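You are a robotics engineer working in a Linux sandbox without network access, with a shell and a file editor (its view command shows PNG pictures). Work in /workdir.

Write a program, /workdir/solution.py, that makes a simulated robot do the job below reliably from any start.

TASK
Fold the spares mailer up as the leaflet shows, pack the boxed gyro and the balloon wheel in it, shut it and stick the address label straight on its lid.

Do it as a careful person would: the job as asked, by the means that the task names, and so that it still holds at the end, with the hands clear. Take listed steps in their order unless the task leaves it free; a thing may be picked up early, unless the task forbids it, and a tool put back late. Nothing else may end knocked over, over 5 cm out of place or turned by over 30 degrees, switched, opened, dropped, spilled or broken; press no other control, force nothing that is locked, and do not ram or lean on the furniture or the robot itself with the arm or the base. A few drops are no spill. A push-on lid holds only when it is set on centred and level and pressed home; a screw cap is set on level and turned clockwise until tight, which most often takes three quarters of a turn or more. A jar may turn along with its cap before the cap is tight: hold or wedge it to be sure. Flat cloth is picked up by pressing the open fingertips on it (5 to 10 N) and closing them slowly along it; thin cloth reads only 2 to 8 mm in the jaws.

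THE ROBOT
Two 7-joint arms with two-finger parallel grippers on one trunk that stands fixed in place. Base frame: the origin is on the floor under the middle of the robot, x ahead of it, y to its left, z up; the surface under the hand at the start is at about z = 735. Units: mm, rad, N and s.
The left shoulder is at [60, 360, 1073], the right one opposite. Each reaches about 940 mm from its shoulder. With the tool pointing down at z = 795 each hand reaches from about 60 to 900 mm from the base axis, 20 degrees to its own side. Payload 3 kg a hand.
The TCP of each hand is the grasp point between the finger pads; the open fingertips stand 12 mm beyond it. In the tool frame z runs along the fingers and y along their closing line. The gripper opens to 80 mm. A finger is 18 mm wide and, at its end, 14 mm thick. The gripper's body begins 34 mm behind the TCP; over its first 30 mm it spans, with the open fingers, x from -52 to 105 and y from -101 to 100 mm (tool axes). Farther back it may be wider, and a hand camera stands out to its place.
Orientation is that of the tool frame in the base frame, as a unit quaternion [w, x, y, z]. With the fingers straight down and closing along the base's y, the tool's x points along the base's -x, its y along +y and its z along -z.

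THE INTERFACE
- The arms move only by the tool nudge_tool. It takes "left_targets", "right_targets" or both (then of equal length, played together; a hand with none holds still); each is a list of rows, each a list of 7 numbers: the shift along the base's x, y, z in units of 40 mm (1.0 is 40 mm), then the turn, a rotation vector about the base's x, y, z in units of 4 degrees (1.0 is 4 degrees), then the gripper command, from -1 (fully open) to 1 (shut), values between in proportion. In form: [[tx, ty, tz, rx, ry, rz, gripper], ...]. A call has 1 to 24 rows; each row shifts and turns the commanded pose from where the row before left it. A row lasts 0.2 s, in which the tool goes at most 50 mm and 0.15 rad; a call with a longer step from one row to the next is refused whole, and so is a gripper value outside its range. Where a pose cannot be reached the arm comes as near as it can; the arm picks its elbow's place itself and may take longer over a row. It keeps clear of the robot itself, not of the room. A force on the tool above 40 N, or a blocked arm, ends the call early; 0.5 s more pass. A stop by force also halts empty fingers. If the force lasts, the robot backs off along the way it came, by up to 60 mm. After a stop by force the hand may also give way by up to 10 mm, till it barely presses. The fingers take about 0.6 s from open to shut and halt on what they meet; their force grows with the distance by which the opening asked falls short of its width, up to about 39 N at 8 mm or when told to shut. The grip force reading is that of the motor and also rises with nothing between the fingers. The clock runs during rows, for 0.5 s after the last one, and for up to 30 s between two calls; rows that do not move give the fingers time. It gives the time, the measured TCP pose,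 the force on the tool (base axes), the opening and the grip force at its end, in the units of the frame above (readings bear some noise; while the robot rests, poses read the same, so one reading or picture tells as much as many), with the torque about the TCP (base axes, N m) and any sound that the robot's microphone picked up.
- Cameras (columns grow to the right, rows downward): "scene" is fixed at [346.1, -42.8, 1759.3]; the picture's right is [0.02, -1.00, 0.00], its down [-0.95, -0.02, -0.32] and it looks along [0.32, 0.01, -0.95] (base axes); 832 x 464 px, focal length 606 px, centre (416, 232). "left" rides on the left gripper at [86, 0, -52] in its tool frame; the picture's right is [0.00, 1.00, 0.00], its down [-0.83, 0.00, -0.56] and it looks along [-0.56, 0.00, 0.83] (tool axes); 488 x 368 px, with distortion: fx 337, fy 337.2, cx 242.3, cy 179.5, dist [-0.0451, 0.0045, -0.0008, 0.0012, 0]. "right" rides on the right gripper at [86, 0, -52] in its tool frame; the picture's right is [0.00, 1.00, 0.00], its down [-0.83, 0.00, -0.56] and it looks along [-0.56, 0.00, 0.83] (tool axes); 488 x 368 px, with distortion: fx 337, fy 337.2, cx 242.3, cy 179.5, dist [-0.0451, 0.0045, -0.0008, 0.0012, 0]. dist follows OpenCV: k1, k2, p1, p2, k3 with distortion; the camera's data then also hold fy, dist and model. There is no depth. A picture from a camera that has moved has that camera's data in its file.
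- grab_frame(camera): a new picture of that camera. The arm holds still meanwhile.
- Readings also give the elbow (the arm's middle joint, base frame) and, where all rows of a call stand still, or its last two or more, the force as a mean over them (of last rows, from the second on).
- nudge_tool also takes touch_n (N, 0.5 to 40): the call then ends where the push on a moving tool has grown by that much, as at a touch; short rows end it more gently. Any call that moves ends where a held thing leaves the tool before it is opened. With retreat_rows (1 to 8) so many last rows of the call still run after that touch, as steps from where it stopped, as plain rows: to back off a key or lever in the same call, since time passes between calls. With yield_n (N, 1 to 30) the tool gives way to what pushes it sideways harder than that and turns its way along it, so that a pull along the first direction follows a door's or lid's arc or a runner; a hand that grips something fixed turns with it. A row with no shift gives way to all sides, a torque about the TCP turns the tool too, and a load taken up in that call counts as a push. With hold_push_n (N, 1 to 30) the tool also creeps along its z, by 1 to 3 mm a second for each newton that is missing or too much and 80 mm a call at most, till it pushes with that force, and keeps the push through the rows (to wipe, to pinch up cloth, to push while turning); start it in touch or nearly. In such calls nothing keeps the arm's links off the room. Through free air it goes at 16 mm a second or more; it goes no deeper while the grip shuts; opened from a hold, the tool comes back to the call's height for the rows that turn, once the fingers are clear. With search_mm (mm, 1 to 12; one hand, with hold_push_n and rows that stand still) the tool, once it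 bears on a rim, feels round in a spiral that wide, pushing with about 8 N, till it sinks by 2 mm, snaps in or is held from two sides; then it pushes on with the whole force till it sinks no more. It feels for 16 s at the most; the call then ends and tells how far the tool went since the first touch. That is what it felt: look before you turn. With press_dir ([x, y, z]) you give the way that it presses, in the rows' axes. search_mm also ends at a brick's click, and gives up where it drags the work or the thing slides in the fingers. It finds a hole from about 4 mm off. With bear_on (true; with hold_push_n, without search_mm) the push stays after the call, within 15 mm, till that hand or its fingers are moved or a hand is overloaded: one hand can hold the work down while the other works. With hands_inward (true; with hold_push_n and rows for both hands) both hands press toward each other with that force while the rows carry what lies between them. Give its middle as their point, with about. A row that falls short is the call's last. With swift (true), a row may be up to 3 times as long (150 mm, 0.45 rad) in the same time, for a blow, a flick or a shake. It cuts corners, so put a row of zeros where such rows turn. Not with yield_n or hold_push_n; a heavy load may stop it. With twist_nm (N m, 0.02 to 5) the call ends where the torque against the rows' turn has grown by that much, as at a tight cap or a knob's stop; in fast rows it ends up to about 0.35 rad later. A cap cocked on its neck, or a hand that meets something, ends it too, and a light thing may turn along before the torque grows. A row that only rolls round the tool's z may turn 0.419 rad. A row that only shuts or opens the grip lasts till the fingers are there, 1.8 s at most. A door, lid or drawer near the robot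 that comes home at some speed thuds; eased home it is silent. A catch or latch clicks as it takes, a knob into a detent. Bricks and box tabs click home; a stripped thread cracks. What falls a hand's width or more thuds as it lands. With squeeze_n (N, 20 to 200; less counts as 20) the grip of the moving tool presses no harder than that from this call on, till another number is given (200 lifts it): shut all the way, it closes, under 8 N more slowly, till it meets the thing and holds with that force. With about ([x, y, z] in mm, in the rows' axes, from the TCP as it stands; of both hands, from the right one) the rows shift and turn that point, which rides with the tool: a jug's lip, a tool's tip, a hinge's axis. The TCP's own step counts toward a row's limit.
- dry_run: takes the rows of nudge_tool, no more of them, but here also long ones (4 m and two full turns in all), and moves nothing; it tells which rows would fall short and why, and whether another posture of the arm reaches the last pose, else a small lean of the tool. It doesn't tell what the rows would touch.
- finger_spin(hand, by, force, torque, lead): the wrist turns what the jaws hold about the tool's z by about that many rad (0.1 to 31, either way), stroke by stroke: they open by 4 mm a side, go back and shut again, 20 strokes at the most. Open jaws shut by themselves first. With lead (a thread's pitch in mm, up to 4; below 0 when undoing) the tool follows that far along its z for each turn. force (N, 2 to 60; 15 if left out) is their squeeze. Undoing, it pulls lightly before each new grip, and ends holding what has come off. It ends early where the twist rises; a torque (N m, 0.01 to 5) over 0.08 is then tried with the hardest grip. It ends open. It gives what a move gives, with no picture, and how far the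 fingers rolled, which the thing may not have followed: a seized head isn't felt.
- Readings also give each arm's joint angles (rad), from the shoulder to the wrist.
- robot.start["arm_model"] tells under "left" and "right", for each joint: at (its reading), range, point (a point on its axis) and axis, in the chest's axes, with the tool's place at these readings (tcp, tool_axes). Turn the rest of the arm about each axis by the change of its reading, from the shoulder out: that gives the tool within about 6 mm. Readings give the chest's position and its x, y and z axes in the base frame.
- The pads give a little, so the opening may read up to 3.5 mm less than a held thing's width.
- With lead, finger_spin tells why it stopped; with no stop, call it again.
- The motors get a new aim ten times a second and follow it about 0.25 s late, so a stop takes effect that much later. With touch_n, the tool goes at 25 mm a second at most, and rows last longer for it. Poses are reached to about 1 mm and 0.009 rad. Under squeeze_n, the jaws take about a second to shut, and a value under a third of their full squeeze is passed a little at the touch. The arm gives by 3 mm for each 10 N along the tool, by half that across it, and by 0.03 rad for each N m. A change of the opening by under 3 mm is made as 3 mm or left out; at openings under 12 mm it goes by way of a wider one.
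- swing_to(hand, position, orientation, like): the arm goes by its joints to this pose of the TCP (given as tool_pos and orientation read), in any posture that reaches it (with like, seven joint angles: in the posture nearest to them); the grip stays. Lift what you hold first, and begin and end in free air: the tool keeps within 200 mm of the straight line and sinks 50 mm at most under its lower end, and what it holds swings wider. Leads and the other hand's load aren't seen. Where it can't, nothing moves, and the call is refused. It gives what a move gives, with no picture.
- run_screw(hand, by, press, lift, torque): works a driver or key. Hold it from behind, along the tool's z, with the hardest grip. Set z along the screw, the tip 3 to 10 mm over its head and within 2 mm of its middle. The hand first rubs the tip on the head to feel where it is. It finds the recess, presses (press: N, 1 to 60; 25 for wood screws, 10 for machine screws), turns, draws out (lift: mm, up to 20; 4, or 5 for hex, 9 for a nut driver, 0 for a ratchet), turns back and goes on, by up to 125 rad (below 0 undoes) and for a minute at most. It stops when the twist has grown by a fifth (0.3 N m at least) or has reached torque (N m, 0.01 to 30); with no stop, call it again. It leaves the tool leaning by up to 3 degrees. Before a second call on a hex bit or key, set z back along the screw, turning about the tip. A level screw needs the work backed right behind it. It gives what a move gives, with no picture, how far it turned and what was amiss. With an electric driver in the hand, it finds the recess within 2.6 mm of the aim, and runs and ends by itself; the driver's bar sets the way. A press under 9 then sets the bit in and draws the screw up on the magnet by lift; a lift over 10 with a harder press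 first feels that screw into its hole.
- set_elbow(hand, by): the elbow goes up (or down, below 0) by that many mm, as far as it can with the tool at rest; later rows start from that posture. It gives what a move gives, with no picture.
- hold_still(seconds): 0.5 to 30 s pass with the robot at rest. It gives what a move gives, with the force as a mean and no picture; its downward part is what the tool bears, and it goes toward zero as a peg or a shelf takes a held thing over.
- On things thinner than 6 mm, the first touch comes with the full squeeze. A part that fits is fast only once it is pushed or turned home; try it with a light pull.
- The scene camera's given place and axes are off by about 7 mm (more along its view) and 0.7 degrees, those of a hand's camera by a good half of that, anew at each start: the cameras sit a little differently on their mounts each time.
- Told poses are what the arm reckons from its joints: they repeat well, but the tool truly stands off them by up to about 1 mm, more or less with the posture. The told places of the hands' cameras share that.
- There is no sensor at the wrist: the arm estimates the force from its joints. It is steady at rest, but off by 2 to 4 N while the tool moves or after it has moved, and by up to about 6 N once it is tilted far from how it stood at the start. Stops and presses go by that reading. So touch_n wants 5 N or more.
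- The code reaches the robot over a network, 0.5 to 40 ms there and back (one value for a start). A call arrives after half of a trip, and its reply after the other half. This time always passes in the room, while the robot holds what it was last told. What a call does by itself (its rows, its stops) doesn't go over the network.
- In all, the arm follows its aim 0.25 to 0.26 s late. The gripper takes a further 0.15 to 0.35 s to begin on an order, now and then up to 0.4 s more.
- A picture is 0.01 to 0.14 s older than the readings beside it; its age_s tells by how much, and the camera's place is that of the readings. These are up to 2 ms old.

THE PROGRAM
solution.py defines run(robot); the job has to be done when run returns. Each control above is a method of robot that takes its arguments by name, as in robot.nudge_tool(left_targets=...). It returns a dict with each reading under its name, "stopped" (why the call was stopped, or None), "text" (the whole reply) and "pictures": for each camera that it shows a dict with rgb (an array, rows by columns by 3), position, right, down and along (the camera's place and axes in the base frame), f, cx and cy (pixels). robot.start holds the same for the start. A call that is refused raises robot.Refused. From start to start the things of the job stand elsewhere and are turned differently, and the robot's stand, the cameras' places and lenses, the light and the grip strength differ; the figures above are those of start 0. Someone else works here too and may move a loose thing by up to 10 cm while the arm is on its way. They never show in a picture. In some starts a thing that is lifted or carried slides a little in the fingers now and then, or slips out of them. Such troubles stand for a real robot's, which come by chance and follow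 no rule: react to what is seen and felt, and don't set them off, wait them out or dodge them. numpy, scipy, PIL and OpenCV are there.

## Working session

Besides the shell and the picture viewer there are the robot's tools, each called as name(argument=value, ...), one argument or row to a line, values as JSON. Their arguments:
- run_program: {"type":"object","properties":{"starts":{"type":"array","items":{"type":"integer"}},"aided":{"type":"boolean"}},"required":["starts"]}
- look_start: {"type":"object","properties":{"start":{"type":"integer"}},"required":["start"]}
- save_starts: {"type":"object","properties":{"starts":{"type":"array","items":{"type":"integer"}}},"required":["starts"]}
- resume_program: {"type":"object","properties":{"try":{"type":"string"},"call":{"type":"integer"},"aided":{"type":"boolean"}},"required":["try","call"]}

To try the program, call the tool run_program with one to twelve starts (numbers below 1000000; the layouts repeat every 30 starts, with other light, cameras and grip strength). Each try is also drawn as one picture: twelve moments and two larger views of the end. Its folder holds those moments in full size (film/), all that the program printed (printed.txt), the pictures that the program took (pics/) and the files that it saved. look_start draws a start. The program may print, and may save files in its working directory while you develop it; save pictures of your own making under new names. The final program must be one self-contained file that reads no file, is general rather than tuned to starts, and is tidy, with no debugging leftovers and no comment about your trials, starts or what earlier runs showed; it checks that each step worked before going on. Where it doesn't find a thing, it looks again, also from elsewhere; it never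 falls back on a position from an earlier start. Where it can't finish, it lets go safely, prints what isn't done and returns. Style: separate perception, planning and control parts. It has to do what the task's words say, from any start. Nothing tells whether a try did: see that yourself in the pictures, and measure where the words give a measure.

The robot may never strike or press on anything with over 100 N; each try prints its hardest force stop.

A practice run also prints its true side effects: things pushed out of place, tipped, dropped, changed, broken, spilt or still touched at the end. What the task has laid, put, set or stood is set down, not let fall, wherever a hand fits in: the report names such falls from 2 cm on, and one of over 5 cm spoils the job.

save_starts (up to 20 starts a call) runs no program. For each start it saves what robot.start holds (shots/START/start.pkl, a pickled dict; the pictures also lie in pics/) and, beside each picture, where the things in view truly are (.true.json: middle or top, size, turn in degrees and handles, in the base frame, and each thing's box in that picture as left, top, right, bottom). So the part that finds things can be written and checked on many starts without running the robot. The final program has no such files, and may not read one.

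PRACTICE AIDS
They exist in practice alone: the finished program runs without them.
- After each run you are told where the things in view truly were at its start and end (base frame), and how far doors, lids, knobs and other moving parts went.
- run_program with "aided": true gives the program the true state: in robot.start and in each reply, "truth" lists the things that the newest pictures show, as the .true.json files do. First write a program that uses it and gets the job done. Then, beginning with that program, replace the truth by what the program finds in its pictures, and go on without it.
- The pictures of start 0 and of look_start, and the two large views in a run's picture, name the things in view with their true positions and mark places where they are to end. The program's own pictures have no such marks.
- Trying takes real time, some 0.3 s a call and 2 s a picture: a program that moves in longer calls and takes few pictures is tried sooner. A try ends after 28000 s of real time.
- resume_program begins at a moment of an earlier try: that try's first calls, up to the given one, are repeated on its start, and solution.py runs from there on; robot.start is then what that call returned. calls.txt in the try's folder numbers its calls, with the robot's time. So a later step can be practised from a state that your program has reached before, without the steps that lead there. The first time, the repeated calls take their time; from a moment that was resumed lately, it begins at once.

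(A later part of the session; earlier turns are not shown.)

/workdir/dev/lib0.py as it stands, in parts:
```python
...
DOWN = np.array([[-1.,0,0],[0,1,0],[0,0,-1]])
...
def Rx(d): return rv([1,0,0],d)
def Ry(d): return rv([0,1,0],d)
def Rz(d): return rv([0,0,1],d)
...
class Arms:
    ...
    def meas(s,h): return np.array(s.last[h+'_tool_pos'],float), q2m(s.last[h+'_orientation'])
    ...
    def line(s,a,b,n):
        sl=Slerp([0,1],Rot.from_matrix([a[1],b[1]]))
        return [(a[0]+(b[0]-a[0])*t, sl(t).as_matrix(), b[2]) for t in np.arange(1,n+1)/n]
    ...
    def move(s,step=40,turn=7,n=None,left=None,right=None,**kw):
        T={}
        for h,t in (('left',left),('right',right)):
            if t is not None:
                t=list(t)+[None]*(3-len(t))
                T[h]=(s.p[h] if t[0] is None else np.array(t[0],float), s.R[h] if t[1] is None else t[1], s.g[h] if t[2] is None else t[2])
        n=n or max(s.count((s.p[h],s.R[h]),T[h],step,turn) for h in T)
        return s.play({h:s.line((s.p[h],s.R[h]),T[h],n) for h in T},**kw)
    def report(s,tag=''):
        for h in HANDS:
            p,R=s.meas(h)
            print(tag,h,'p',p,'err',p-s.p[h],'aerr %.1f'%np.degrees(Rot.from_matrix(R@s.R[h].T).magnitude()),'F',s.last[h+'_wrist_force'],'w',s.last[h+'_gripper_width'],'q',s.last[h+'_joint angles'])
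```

View /workdir/tmp/a.png

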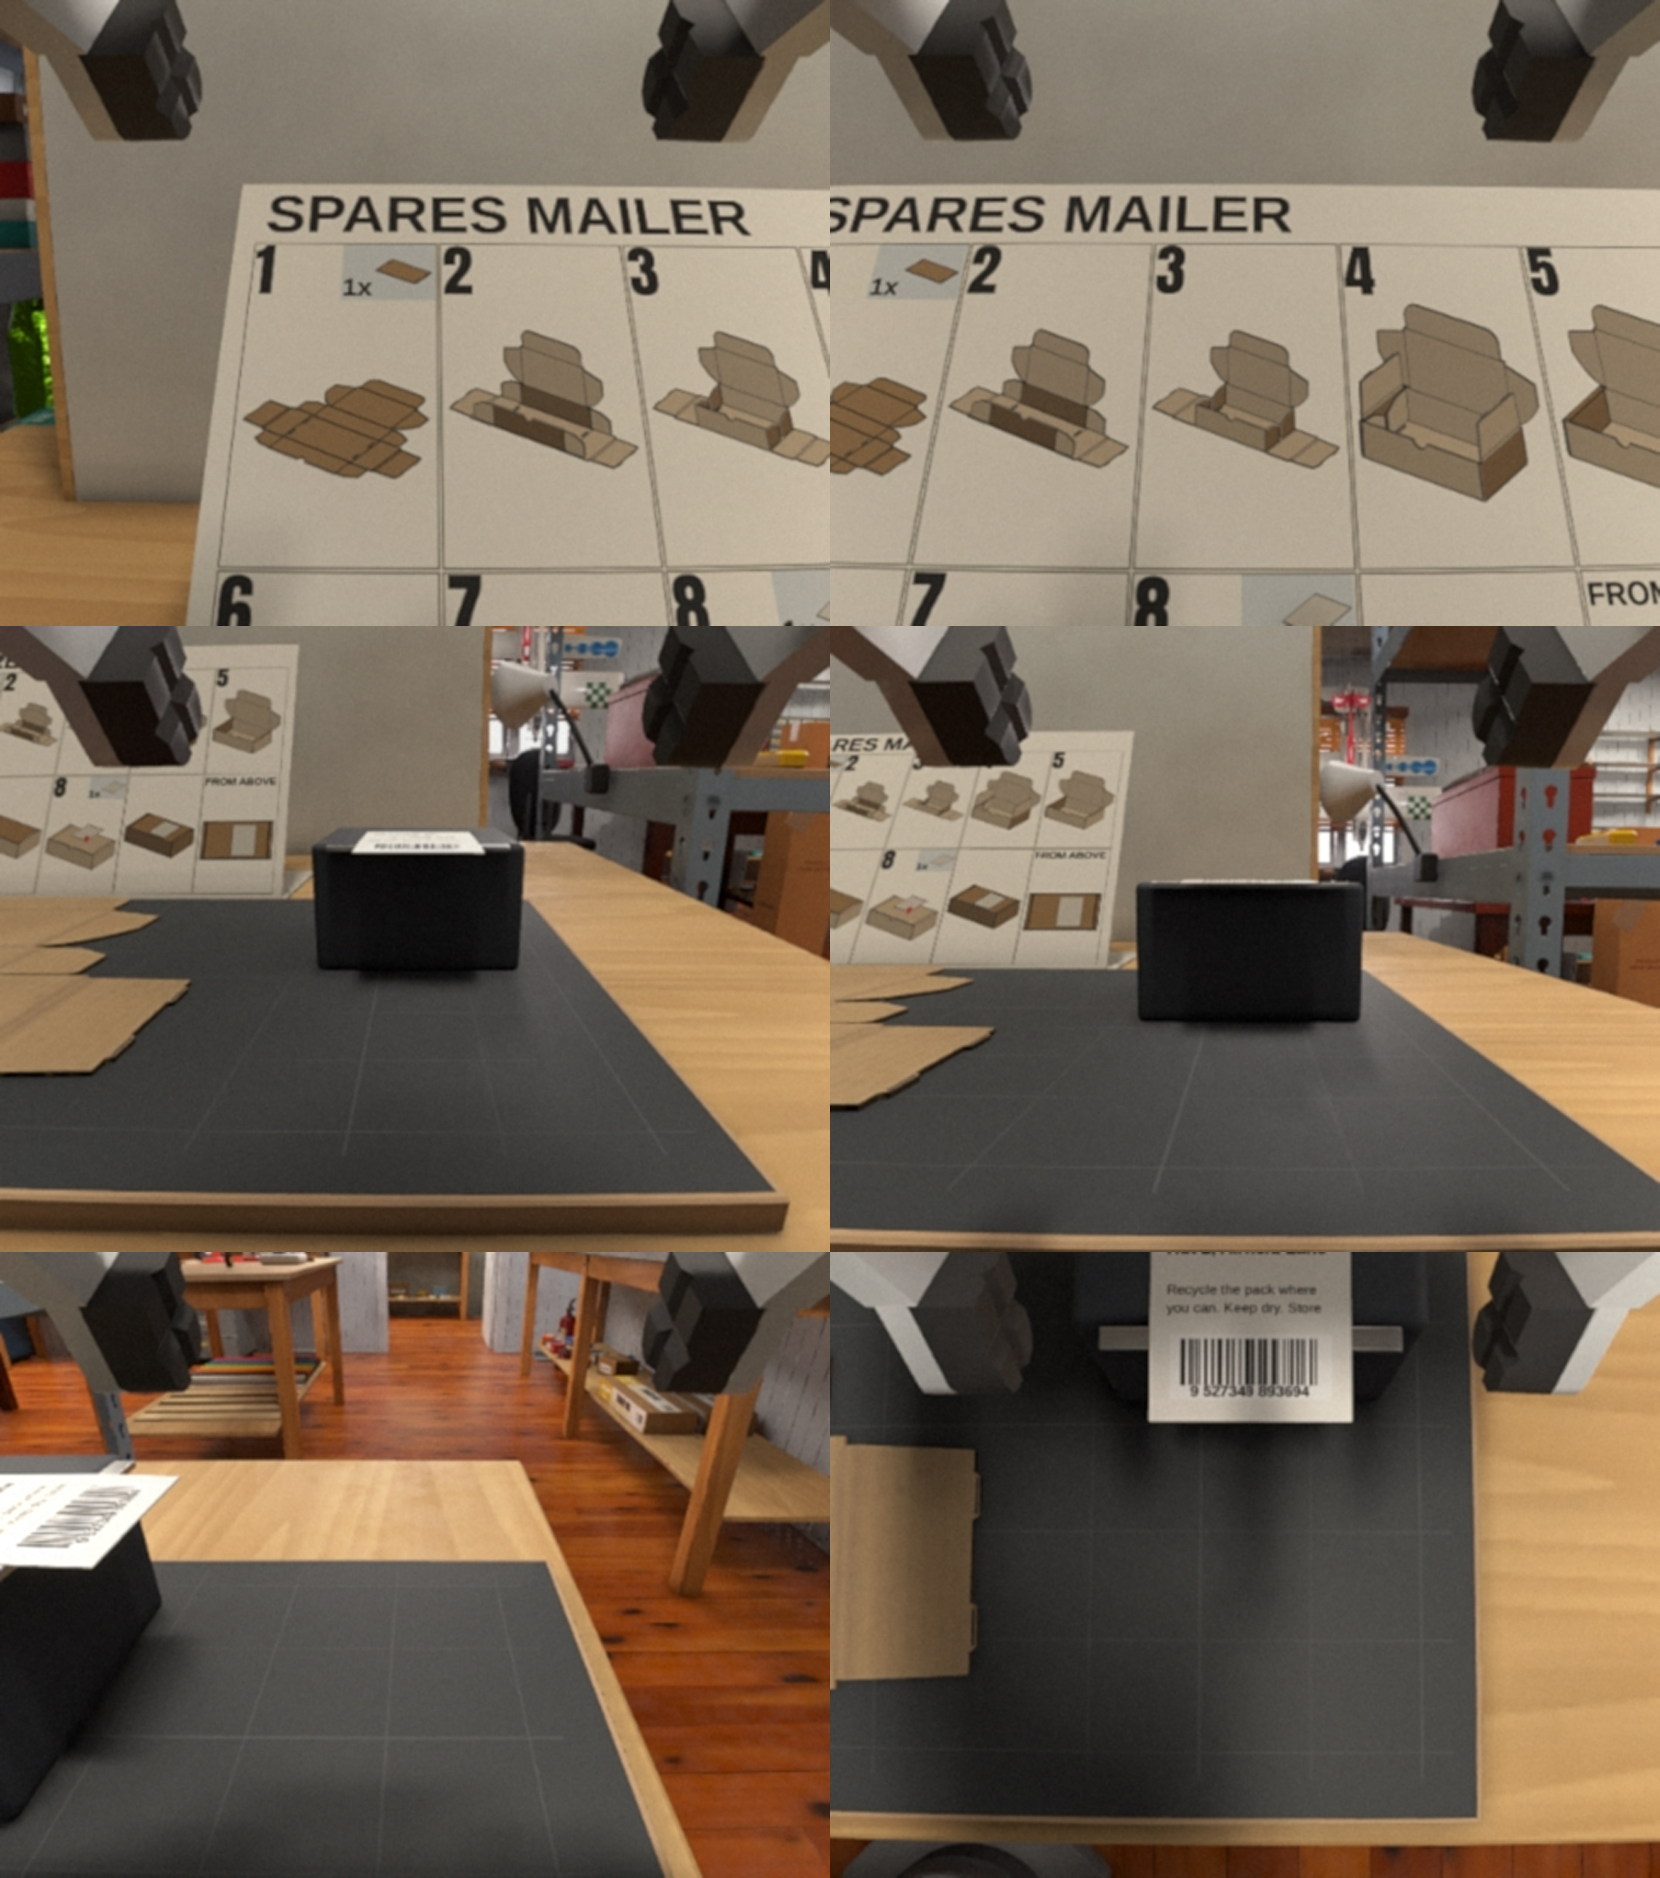

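```bash
cd /workdir; cat > dev/cam.py <<'E'
import numpy as np, cv2
def project(c,P):
    d=np.asarray(P,float)-c['position']
    z=d@c['along'];x=d@c['right']/z;y=d@c['down']/z
    if c.get('dist') is not None:
        k1,k2,p1,p2,k3=c['dist'];r2=np.minimum(x*x+y*y,2.5);k=1+k1*r2+k2*r2**2+k3*r2**3
        x,y=x*k+2*p1*x*y+p2*(r2+2*x*x),y*k+p1*(r2+2*y*y)+2*p2*x*y
    u=np.stack([c['cx']+c['f']*x,c['cy']+c.get('fy',c['f'])*y],-1)
    u[z<1]=-1e4
    return u
def rectify(c,x0,x1,y0,y1,z,s):
    X,Y=np.meshgrid(np.arange(x1,x0,-1/s),np.arange(y1,y0,-1/s),indexing='ij')
    u=project(c,np.stack([X,Y,X*0+z],-1)).astype(np.float32)
    return cv2.remap(c['rgb'],u[...,0],u[...,1],cv2.INTER_CUBIC)
E
python3 - <<'E'
import sys;sys.path.insert(0,'/workdir/dev')
from cam import *
import pickle
P=pickle.load(open('/workdir/runs/006_start4/pics.pkl','rb'))
cx,cy=572,-120
def g(i,x0,x1,y0,y1,s=4):
    im=rectify(P[i],cx+x0,cx+x1,cy+y0,cy+y1,749.5,s)[:,:,::-1].copy()
    im=np.clip(im*1.3,0,255).astype(np.uint8)
    for x in range(x0,x1+1,10):
        r=int((x1-x)*s); cv2.line(im,(0,r),(8,r),(0,255,255),1)
        if x%20==0: cv2.putText(im,str(x),(10,r+4),0,0.4,(0,255,255),1)
        for y in range(y0,y1+1,10): cv2.circle(im,(int((y1-y)*s),r),1,(0,255,255),-1)
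    for y in range(y0,y1+1,20): cv2.putText(im,str(y),(int((y1-y)*s)-10,12),0,0.4,(0,255,255),1)
    return im
a=g(7,-130,70,-240,20);b=g(5,90,290,-160,100)
cv2.imwrite('/workdir/tmp/a.png',np.vstack([b,a]))
E
```

```text
(no output)
```

View /workdir/tmp/a.png

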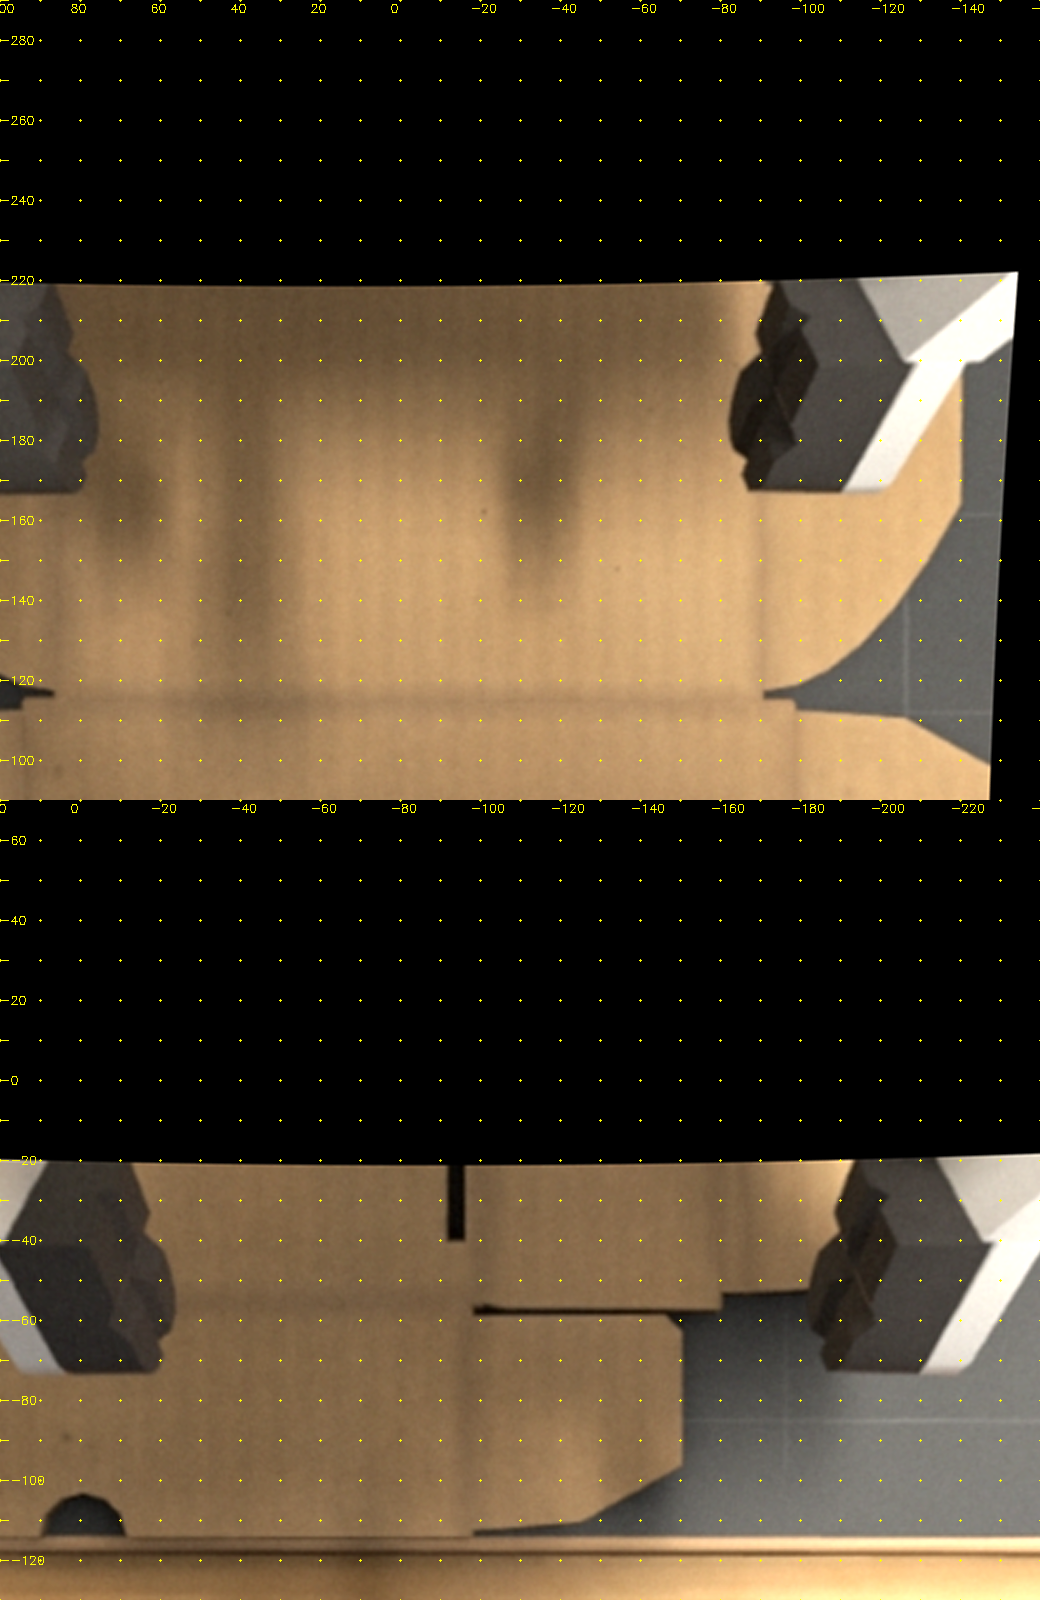

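```bash
cd /workdir; python3 - <<'E'
import sys;sys.path.insert(0,'/workdir/dev')
from cam import *
import pickle
P=pickle.load(open('/workdir/runs/006_start4/pics.pkl','rb'))
cx,cy=572,-120
def g(c,x0,x1,y0,y1,s=4,z=749.5):
    im=rectify(c,cx+x0,cx+x1,cy+y0,cy+y1,z,s)[:,:,::-1].copy()
    im=np.clip(im*1.3,0,255).astype(np.uint8)
    for x in range(x0,x1+1,10):
        r=int((x1-x)*s); cv2.line(im,(0,r),(8,r),(0,255,255),1)
        if x%20==0: cv2.putText(im,str(x),(10,r+4),0,0.4,(0,255,255),1)
        for y in range(y0,y1+1,10): cv2.circle(im,(int((y1-y)*s),r),1,(0,255,255),-1)
    for y in range(y0,y1+1,20): cv2.putText(im,str(y),(int((y1-y)*s)-10,12),0,0.4,(0,255,255),1)
    return im
a=g(P[6],20,150,-240,20);c=g(P[10],-70,70,-300,-40)
import json
def load(f):
    c={k:np.array(v) if isinstance(v,list) else v for k,v in json.load(open(f+'.json')).items()}; c['rgb']=cv2.imread(f+'.png')[:,:,::-1].copy(); return c
cx,cy=619,-6
b=g(load('/workdir/runs/005_start0/pics/016_right'),190,300,-160,100)
cv2.imwrite('/workdir/tmp/a.png',np.vstack([b,a,c]))
cx,cy=572,-120
cv2.imwrite('/workdir/tmp/b.png',g(P[10],-160,70,-470,-200,3,735))
E
```

```text
(no output)
```

View /workdir/tmp/a.png

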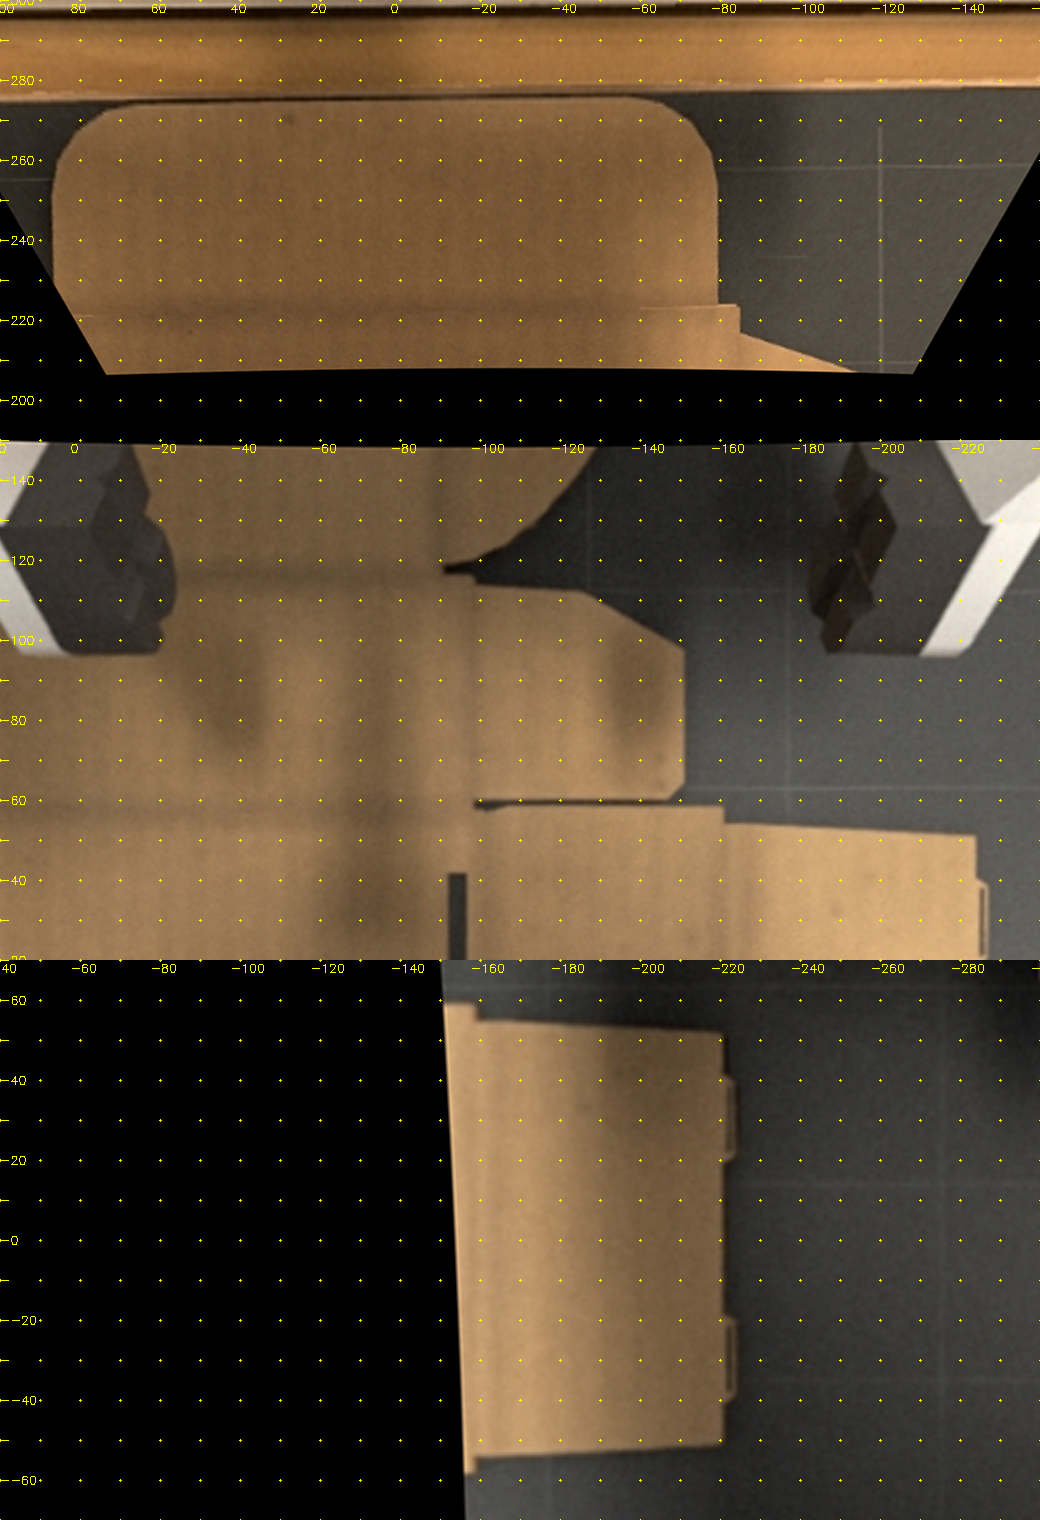

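```bash
cd /workdir; cat dev/lib0.py > solution.py; cat >> solution.py <<'E'
def campose(pos, look, roll=0):
    look=np.array(look,float);look/=np.linalg.norm(look)
    pitch=math.degrees(math.atan2(look[0],-look[2]))-34.3
    R=Rz(roll)@Ry(-pitch)@DOWN
    return np.array(pos)-R@np.array([86,0,-52.]),R
def run(robot):
    A=Arms(robot); pics=[]
    def snap(h):
        r=robot.grab_frame(camera=h); pics.append((r['pictures'][h],A.meas('left')))
    A.move(left=([520,230,950],DOWN),right=([500,-300,1050],DOWN))
    p,R=campose([520,-70,1000],[1,0,0.0],90)
    A.move(right=(p,R)); A.report()
    for yaw,g in ((0,0),(-90,0),(-90,80),(-180,0),(90,0)):
        A.move(left=([520,230,960],Rz(yaw/2)@DOWN,g)); A.move(left=([520,230,960],Rz(yaw)@DOWN,g)); snap('right')
        A.move(left=([520,230,960],Rz(yaw/2)@DOWN,g))
    for yaw,g in ((0,0),(-90,30)):
        A.move(left=([520,140,985],Rz(yaw)@DOWN,g)); snap('right');A.report()
    pickle.dump(pics,open('pics.pkl','wb'))
E
```

```text
(no output)
```

run_program(
  starts=[0],
)

```text
start 0: the program ran to its end; ended at 42 s after 26 calls; force stops 0; side effects: none; picture: runs/007_start0/film.png
truly, at the start (base frame, mm): spares mailer middle [619.0, -6.0, 748.0], turned -90.0 degrees; boxed gyro middle [763.0, 316.0, 755.0], turned 56.0 degrees; spares mailer inside top [623.0, -6.0, 750.0], turned -90.0 degrees; balloon wheel middle [590.0, 272.0, 755.0], turned -167.0 degrees; address label middle [707.0, -350.0, 822.0], turned -90.0 degrees; spares mailer right front ear middle [535.0, -126.0, 748.0], turned to -0.0 degrees (shut 90.0, open 0.0); spares mailer right wall top middle [620.0, -166.0, 748.0], turned to -0.0 degrees (shut 90.0, open 0.0); spares mailer right outer wall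 middle [620.0, -134.0, 748.0], turned to 0.0 degrees (shut 90.0, open 0.0); spares mailer right inner wall middle [620.0, -198.0, 748.0], turned to -0.0 degrees (shut 90.0, open 0.0); spares mailer right back ear middle [704.0, -125.0, 748.0], turned to 0.0 degrees (shut 90.0, open 0.0); spares mailer front wall middle [533.0, -7.0, 748.0], turned to 0.0 degrees (shut 90.0, open 0.0); spares mailer back wall middle [704.0, -5.0, 748.0], turned to -0.0 degrees (shut 90.0, open 0.0); spares mailer left inner wall middle [617.0, 186.0, 748.0], turned to -0.0 degrees (shut 90.0, open 0.0); black project board middle [702.0, -5.0, 741.0], turned -90.0 degrees; spares mailer left front ear middle [533.0, 113.0, 748.0], turned to -0.0 degrees (shut 90.0, open 0.0); spares mailer left wall top middle [617.0, 154.0, 748.0], turned to -0.0 degrees (shut 90.0, open 0.0)
truly, at the end (base frame, mm): spares mailer middle [619.0, -6.0, 748.0], turned -90.0 degrees; boxed gyro middle [763.0, 316.0, 755.0], turned 56.0 degrees; spares mailer inside top [623.0, -6.0, 750.0], turned -90.0 degrees; balloon wheel middle [590.0, 272.0, 755.0], turned -167.0 degrees; address label middle [707.0, -350.0, 822.0], turned -90.0 degrees; spares mailer left front ear middle [533.0, 113.0, 748.0], turned to -0.0 degrees (shut 90.0, open 0.0); spares mailer left wall top middle [617.0, 154.0, 748.0], turned to -0.0 degrees (shut 90.0, open 0.0); spares mailer left outer wall middle [618.0, 121.0, 748.0], turned to 0.0 degrees (shut 90.0, open 0.0); spares mailer left inner wall middle [617.0, 186.0, 748.0], turned to -0.0 degrees (shut 90.0, open 0.0); spares mailer front wall middle [533.0, -7.0, 748.0], turned to 0.0 degrees (shut 90.0, open 0.0); spares mailer left back ear middle [702.0,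 114.0, 748.0], turned to 0.0 degrees (shut 90.0, open 0.0); spares mailer back wall middle [704.0, -5.0, 748.0], turned to -0.0 degrees (shut 90.0, open 0.0); black project board middle [702.0, -5.0, 741.0], turned -90.0 degrees; spares mailer left lid wing middle [788.0, 104.0, 748.0], turned to 0.0 degrees (shut 90.0, open 0.0); spares mailer lid middle [788.0, -5.0, 748.0], turned to 0.0 degrees (shut 90.0, open 0.0); spares mailer right lid wing middle [790.0, -113.0, 748.0], turned to 0.0 degrees (shut 90.0, open 0.0)
truly, parts that move: spares mailer right front ear turns from 90 (shut) to 0 (open) degrees: -0 at the start, -0 to -0 on the way, -0 at the end; spares mailer right wall top turns from 90 (shut) to 0 (open) degrees: -0 at the start, -0 to -0 on the way, -0 at the end; spares mailer right outer wall turns from 90 (shut) to 0 (open) degrees: 0 at the start, 0 to 0 on the way, 0 at the end; spares mailer right inner wall turns from 90 (shut) to 0 (open) degrees: -0 at the start, -0 to -0 on the way, -0 at the end; spares mailer right back ear turns from 90 (shut) to 0 (open) degrees: 0 at the start, 0 to 0 on the way, 0 at the end; spares mailer front wall turns from 90 (shut) to 0 (open) degrees: 0 at the start, 0 to 0 on the way, 0 at the end; spares mailer back wall turns from 90 (shut) to 0 (open) degrees: -0 at the start, -0 to -0 on the way, -0 at the end; spares mailer left inner wall turns from 90 (shut) to 0 (open) degrees: -0 at the start, -0 to -0 on the way, -0 at the end
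 left p [520.1 230.1 949.6] err [ 0.1  0.1 -0.4] aerr 0.2 F [0.0, -1.2, 0.8] w 79.9 q [0.106, -0.024, 0.169, 2.447, 0.003, 0.719, 0.274]
 right p [ 518.7   20.2 1041.3] err [-1.3 -1.2 -0.4] aerr 0.3 F [-1.0, 1.1, 1.7] w 79.9 q [0.778, 0.065, -0.234, 2.231, 1.393, 0.81, -2.047]
 left p [520.3 139.2 985.6] err [ 0.3 -0.8  0.6] aerr 0.3 F [-0.6, -0.6, -1.0] w 0.0 q [0.194, 0.0, 0.253, 2.306, 0.0, 0.838, 0.443]
 right p [ 519.1   20.7 1041.2] err [-0.9 -0.7 -0.5] aerr 0.3 F [-0.4, -0.4, 1.6] w 79.9 q [0.778, 0.066, -0.232, 2.229, 1.391, 0.81, -2.046]
 left p [520.1 140.1 984.8] err [ 0.1  0.1 -0.2] aerr 0.4 F [0.3, 0.0, 0.7] w 29.9 q [0.194, 0.002, 0.251, 2.306, 0.002, 0.84, -1.127]
 right p [ 519.1   20.7 1041.2] err [-0.9 -0.7 -0.5] aerr 0.3 F [-0.4, -0.5, 1.6] w 79.9 q [0.777, 0.066, -0.232, 2.229, 1.393, 0.81, -2.046]
```

```bash
cd /workdir; python3 - <<'E'
import sys;sys.path.insert(0,'/workdir/dev')
from cam import *
import pickle
P=pickle.load(open('/workdir/runs/007_start0/pics.pkl','rb'))
def g(i,x0,x1,z0,z1,s):
    c,(p,R)=P[i]
    Z,X=np.meshgrid(np.arange(z1,z0,-1/s),np.arange(x0,x1,1/s),indexing='ij')
    u=project(c,np.stack([X+p[0],X*0+p[1],Z+p[2]],-1)).astype(np.float32)
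    im=cv2.remap(c['rgb'],u[...,0],u[...,1],cv2.INTER_CUBIC)[:,:,::-1].copy()
    im=np.clip(255*(im/255.)**0.7,0,255).astype(np.uint8)
    for z in range(z0,z1+1,10):
        r=int((z1-z)*s)
        if z%20==0: cv2.putText(im,str(z),(0,r+4),0,0.4,(0,255,255),1)
        for x in range(x0,x1+1,10): cv2.circle(im,(int((x-x0)*s),r),1,(0,255,255),-1)
    for x in range(x0,x1+1,20): cv2.putText(im,str(x),(int((x-x0)*s)-10,12),0,0.4,(0,255,255),1)
    return im
a=np.hstack([g(i,-140,140,-30,170,2.8) for i in (0,2)])
b=np.hstack([g(i,-70,70,-20,80,5.6) for i in (5,6)])
cv2.imwrite('/workdir/tmp/a.png',np.vstack([a,b]))
E
```

```text
(no output)
```

View /workdir/tmp/a.png

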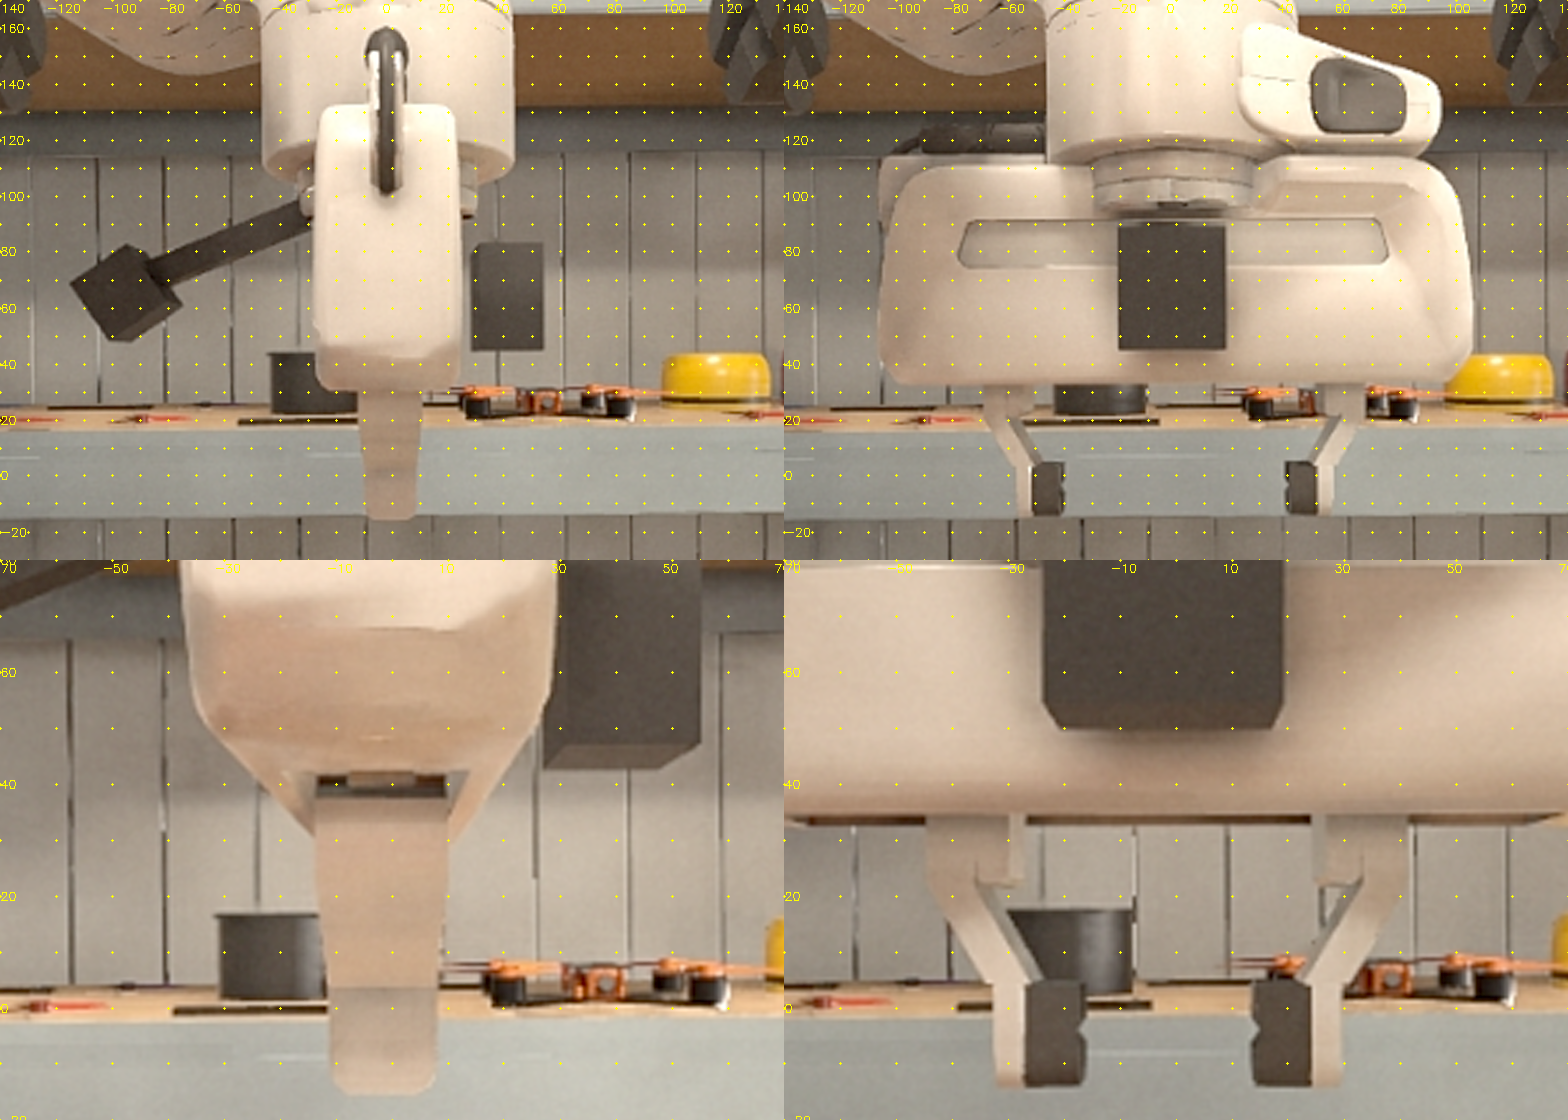

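```bash
cd /workdir; cat >> dev/lib0.py <<'E'
SHORT={'front wall':'F','back wall':'B','lid':'lid','left front ear':'LFe','right front ear':'RFe','left back ear':'LBe','right back ear':'RBe','left outer wall':'Lo','left wall top':'Lt','left inner wall':'Li','right outer wall':'Ro','right wall top':'Rt','right inner wall':'Ri','left lid wing':'Lw','right lid wing':'Rw'}
def things(r): return {t['name']:t for t in r.get('truth',[])}
def tr(r,tag=''):
    T=things(r); m=T.get('spares mailer')
    s=' '.join('%s=%.0f'%(SHORT.get(n[14:],n[14:]),t['now']) for n,t in sorted(T.items()) if 'now' in t)
    print(tag,(m['centre'],m['yaw'],m['tilt']) if m else None,'|',s, '|', r.get('sound',''))
class Frame:
    def __init__(s,c,yaw): s.c=np.array([c[0],c[1],748.5]); s.R=Rz(yaw)
    def P(s,*p): return s.c+s.R@np.array(p,float)
def mframe(r):
    m=things(r)['spares mailer']; return Frame(m['centre'],m['yaw']+90)
E
cat dev/lib0.py > solution.py; cat >> solution.py <<'E'
def run(robot):
    A=Arms(robot); M=mframe(robot.start)
    RL=M.R@Rx(-20)@Rz(90)@DOWN   # left hand leans outward, camera inward
    RL=M.R@Rx(-10)@Rz(-90)@DOWN
    RR=M.R@Rz(90)@DOWN
    A.move(left=(M.P(0,60,150),RL,0),right=(M.P(0,-240,150),RR,0))
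    A.move(left=(M.P(0,40,25),),right=(M.P(0,-240,25),)); A.report()
    r=A.move(left=(M.P(0,40,8),),step=2,touch_n=8); A.report('touch L'); print(r['text'][:300])
    r=A.move(right=(M.P(0,-240,5),),step=2,touch_n=6); A.report('touch R')
    A.move(left=(M.P(0,40,11),),right=(M.P(0,-240,11),)); A.report()
    tr(robot.grab_frame(camera='scene'))
    A.move(right=(M.P(0,-232,11),),step=2); A.report('push'); tr(A.last)
    for a in (3,8,15,25):
        rad=125-1
        A.move(right=(M.P(0,-98-9-rad*math.cos(math.radians(a)),11+rad*math.sin(math.radians(a))),),step=3); print(A.last['right_wrist_force']); tr(A.last,'nudge')
        tr(robot.grab_frame(camera='right'),a)
    A.move(right=(M.P(0,-260,70),),step=10); tr(robot.grab_frame(camera='right'),'off')
E
```

```text
(no output)
```

run_program(
  starts=[4],
  aided=true,
)

```text
start 4: the program ran to its end; ended at 19 s after 17 calls; force stops 0; side effects: pc box is still touched; picture: runs/008_start4/film.png
truly, at the start (base frame, mm): spares mailer middle [572.0, -120.0, 748.0], turned -90.0 degrees; boxed gyro middle [691.0, 137.0, 755.0], turned -103.0 degrees; spares mailer inside top [576.0, -120.0, 750.0], turned -90.0 degrees; balloon wheel middle [607.0, 246.0, 755.0], turned -101.0 degrees; address label middle [658.0, -465.0, 822.0], turned -90.0 degrees; spares mailer right front ear middle [488.0, -240.0, 748.0], turned to -0.0 degrees (shut 90.0, open 0.0); spares mailer right wall top middle [572.0, -280.0, 748.0], turned to -0.0 degrees (shut 90.0, open 0.0); spares mailer right inner wall middle [572.0, -312.0, 748.0], turned to -0.0 degrees (shut 90.0, open 0.0); spares mailer right outer wall middle [572.0, -248.0, 748.0], turned to 0.0 degrees (shut 90.0, open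 0.0); spares mailer front wall middle [487.0, -120.0, 748.0], turned to 0.0 degrees (shut 90.0, open 0.0); spares mailer right back ear middle [656.0, -240.0, 748.0], turned to 0.0 degrees (shut 90.0, open 0.0); spares mailer left inner wall middle [572.0, 72.0, 748.0], turned to -0.0 degrees (shut 90.0, open 0.0); spares mailer back wall middle [658.0, -120.0, 748.0], turned to -0.0 degrees (shut 90.0, open 0.0); black project board middle [655.0, -120.0, 741.0], turned -90.0 degrees; label feeder middle [696.0, -465.0, 784.0], turned -90.0 degrees; spares mailer left wall top middle [572.0, 40.0, 748.0], turned to -0.0 degrees (shut 90.0, open 0.0)
truly, at the end (base frame, mm): spares mailer middle [573.0, -121.0, 748.0], turned -90.0 degrees; boxed gyro middle [691.0, 137.0, 755.0], turned -103.0 degrees; spares mailer inside top [577.0, -121.0, 750.0], turned -90.0 degrees; balloon wheel middle [607.0, 246.0, 755.0], turned -101.0 degrees; address label middle [658.0, -465.0, 822.0], turned -90.0 degrees; spares mailer left outer wall middle [573.0, 7.0, 748.0], turned to 0.0 degrees (shut 90.0, open 0.0); black project board middle [655.0, -120.0, 741.0], turned -90.0 degrees; spares mailer front wall middle [488.0, -121.0, 749.0], turned to 0.0 degrees (shut 90.0, open 0.0); spares mailer back wall middle [659.0, -121.0, 748.0], turned to 0.0 degrees (shut 90.0, open 0.0); spares mailer right inner wall middle [573.0, -312.0, 748.0], turned to -0.0 degrees (shut 90.0, open 0.0); spares mailer left front ear middle [489.0, -1.0, 749.0], turned to 0.0 degrees (shut 90.0, open 0.0); spares mailer left back ear middle [657.0, -1.0, 748.0], turned to 0.0 degrees (shut 90.0, open 0.0); spares mailer left wall top middle [573.0, 39.0, 748.0], turned to -0.0 degrees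 (shut 90.0, open 0.0); spares mailer right wall top middle [573.0, -281.0, 748.0], turned to -0.0 degrees (shut 90.0, open 0.0); spares mailer right outer wall middle [573.0, -248.0, 748.0], turned to 0.0 degrees (shut 90.0, open 0.0); spares mailer left inner wall middle [573.0, 71.0, 748.0], turned to -0.0 degrees (shut 90.0, open 0.0)
truly, parts that move: spares mailer right front ear turns from 90 (shut) to 0 (open) degrees: -0 at the start, -0 to -0 on the way, -0 at the end; spares mailer right wall top turns from 90 (shut) to 0 (open) degrees: -0 at the start, -0 to -0 on the way, -0 at the end; spares mailer right inner wall turns from 90 (shut) to 0 (open) degrees: -0 at the start, -0 to -0 on the way, -0 at the end; spares mailer right outer wall turns from 90 (shut) to 0 (open) degrees: 0 at the start, 0 to 0 on the way, 0 at the end; spares mailer front wall turns from 90 (shut) to 0 (open) degrees: 0 at the start, 0 to 0 on the way, 0 at the end; spares mailer right back ear turns from 90 (shut) to 0 (open) degrees: 0 at the start, 0 to 0 on the way, 0 at the end; spares mailer left inner wall turns from 90 (shut) to 0 (open) degrees: -0 at the start, -0 to -0 on the way, -0 at the end; spares mailer back wall turns from 90 (shut) to 0 (open) degrees: -0 at the start, -0 to -0 on the way, 0 at the end
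, -1.6]
clock: 6.8
left_tool_pos: [571.6, -80.1, 763.9]
left_orientation: [0.06, 0.705, 0.704, -0.06]
left_wrist_force: [-1.7, 0.3, 0.8]
left_moment: [-0.02, -0.16, -0.04]
left_gripper_width: 0.0
left_finger_force: 16.9
left_joint angles: [0.44, 0.826, 0.267, 1.754, -0.12, 0.485, -0.852]
left_elbow: [310.0,
STOPPED stopped in row 10 (right hand): the force on the tool changed by as much as was asked; the commanded pose now lies on the row's line, as far along as the tool got
touch R left p [571.7 -80.1 764. ] err [0.1 0.  0.1] aerr 0.0 F [-1.5, 0.2, 0.1] w 0.0 q [0.44, 0.826, 0.267, 1.754, -0.12, 0.485, -0.852]
touch R right p [ 571.7 -360.3  759.3] err [0. 0. 0.] aerr 0.0 F [1.2, 0.0, 2.2] w 0.0 q [0.023, 0.518, -0.019, 2.313, 0.042, 0.314, -1.6]
 left p [572.  -80.2 763.8] err [ 0.  -0.2  4.3] aerr 0.1 F [-3.8, 2.0, 7.7] w 0.0 q [0.44, 0.827, 0.265, 1.752, -0.122, 0.483, -0.852]
 right p [ 572.  -359.4  759.3] err [ 0.   0.6 -0.2] aerr 0.0 F [1.2, -0.4, 1.5] w 0.0 q [0.024, 0.518, -0.017, 2.311, 0.042, 0.314, -1.599]
 ([573.0, -121.0, 748.0], -90.0, 0) | B=0 F=0 LBe=0 LFe=0 Lo=0 Lt=-0 RFe=-0 Ri=-0 Ro=0 Rt=-0 | 
push left p [572.1 -80.3 763.8] err [ 0.1 -0.3  4.3] aerr 0.1 F [-3.9, 2.2, 7.9] w 0.0 q [0.442, 0.827, 0.265, 1.751, -0.122, 0.485, -0.85]
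push right p [ 571.6 -351.8  759.7] err [-0.4  0.2  0.2] aerr 0.0 F [1.5, 0.0, 1.1] w 0.0 q [0.038, 0.517, -0.017, 2.313, 0.04, 0.314, -1.583]
 ([573.0, -121.0, 748.0], -90.0, 0) | B=0 F=0 LBe=0 LFe=0 Lo=0 Lt=-0 RFe=-0 Ri=-0 Ro=0 Rt=-0 | 
[1.8, 0.3, 0.9]
nudge ([573.0, -121.0, 748.0], -90.0, 0) | B=0 F=0 LBe=0 LFe=0 Lo=0 Lt=-0 RFe=-0 Ri=-0 Ro=0 Rt=-0 | 
3 ([573.0, -121.0, 748.0], -90.0, 0) | B=0 F=0 LBe=0 LFe=0 Li=-0 Lo=0 Lt=-0 RFe=-0 Ri=-0 Ro=0 | 
[-0.2, 0.4, -1.6]
nudge ([573.0, -121.0, 748.0], -90.0, 0) | B=0 F=0 LBe=0 LFe=0 Li=-0 Lo=0 Lt=-0 RFe=-0 Ri=-0 Ro=0 | 
8 ([573.0, -121.0, 748.0], -90.0, 0) | B=0 F=0 LBe=0 LFe=0 Lo=0 Lt=-0 RBe=0 RFe=-0 Ri=-0 Ro=0 Rt=-0 | 
[1.2, 0.1, -0.4]
nudge ([573.0, -121.0, 748.0], -90.0, 0) | B=0 F=0 LBe=0 LFe=0 Lo=0 Lt=-0 RBe=0 RFe=-0 Ri=-0 Ro=0 Rt=-0 | 
15 ([573.0, -121.0, 748.0], -90.0, 0) | B=0 F=0 LBe=0 LFe=0 Lo=0 Lt=-0 RBe=0 RFe=-0 Ri=-0 Ro=0 Rt=-0 | 
[0.1, -0.5, 0.0]
nudge ([573.0, -121.0, 748.0], -90.0, 0) | B=0 F=0 LBe=0 LFe=0 Lo=0 Lt=-0 RBe=0 RFe=-0 Ri=-0 Ro=0 Rt=-0 | 
25 ([573.0, -121.0, 748.0], -90.0, 0) | B=0 F=0 LBe=0 LFe=0 Lo=0 Lt=-0 RBe=0 RFe=-0 Ri=-0 Ro=0 Rt=-0 | 
off ([573.0, -121.0, 748.0], -90.0, 0) | B=0 F=0 LBe=0 LFe=0 Li=-0 Lo=0 Lt=-0 Ri=-0 Ro=0 Rt=-0 |
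```

```bash
cd /workdir; cat dev/lib0.py > solution.py; cat >> solution.py <<'E'
def run(robot):
    A=Arms(robot); M=mframe(robot.start)
    RL=M.R@Rz(-90)@DOWN
    RR=M.R@Rz(90)@DOWN
    A.move(left=(M.P(0,60,150),RL,0),right=(M.P(0,-240,150),RR,0))
    A.move(left=(M.P(0,40,20),),right=(M.P(0,-240,20),))
    A.move(left=(M.P(0,40,9),),right=(M.P(0,-240,10.5),),step=3)
    robot.grab_frame(camera='scene')
    for v in (-232,-230,-229,-228,-227):
        A.move(right=(M.P(0,v,10.5),),step=2); print(v,A.meas('right')[0]-M.c,A.last['right_wrist_force'],A.last['left_wrist_force']); tr(A.last)
    for a in (1,2,4,8,15,25):
        rad=227-9-98
        A.move(right=(M.P(0,-98-9-rad*math.cos(math.radians(a)),10.5+rad*math.sin(math.radians(a))),),step=3); print(a,A.meas('right')[0]-M.c,A.last['right_wrist_force']); tr(A.last)
    robot.grab_frame(camera='scene')
    A.move(right=(M.P(0,-260,70),),step=10); tr(A.last,'off')
E
```

```text
(no output)
```

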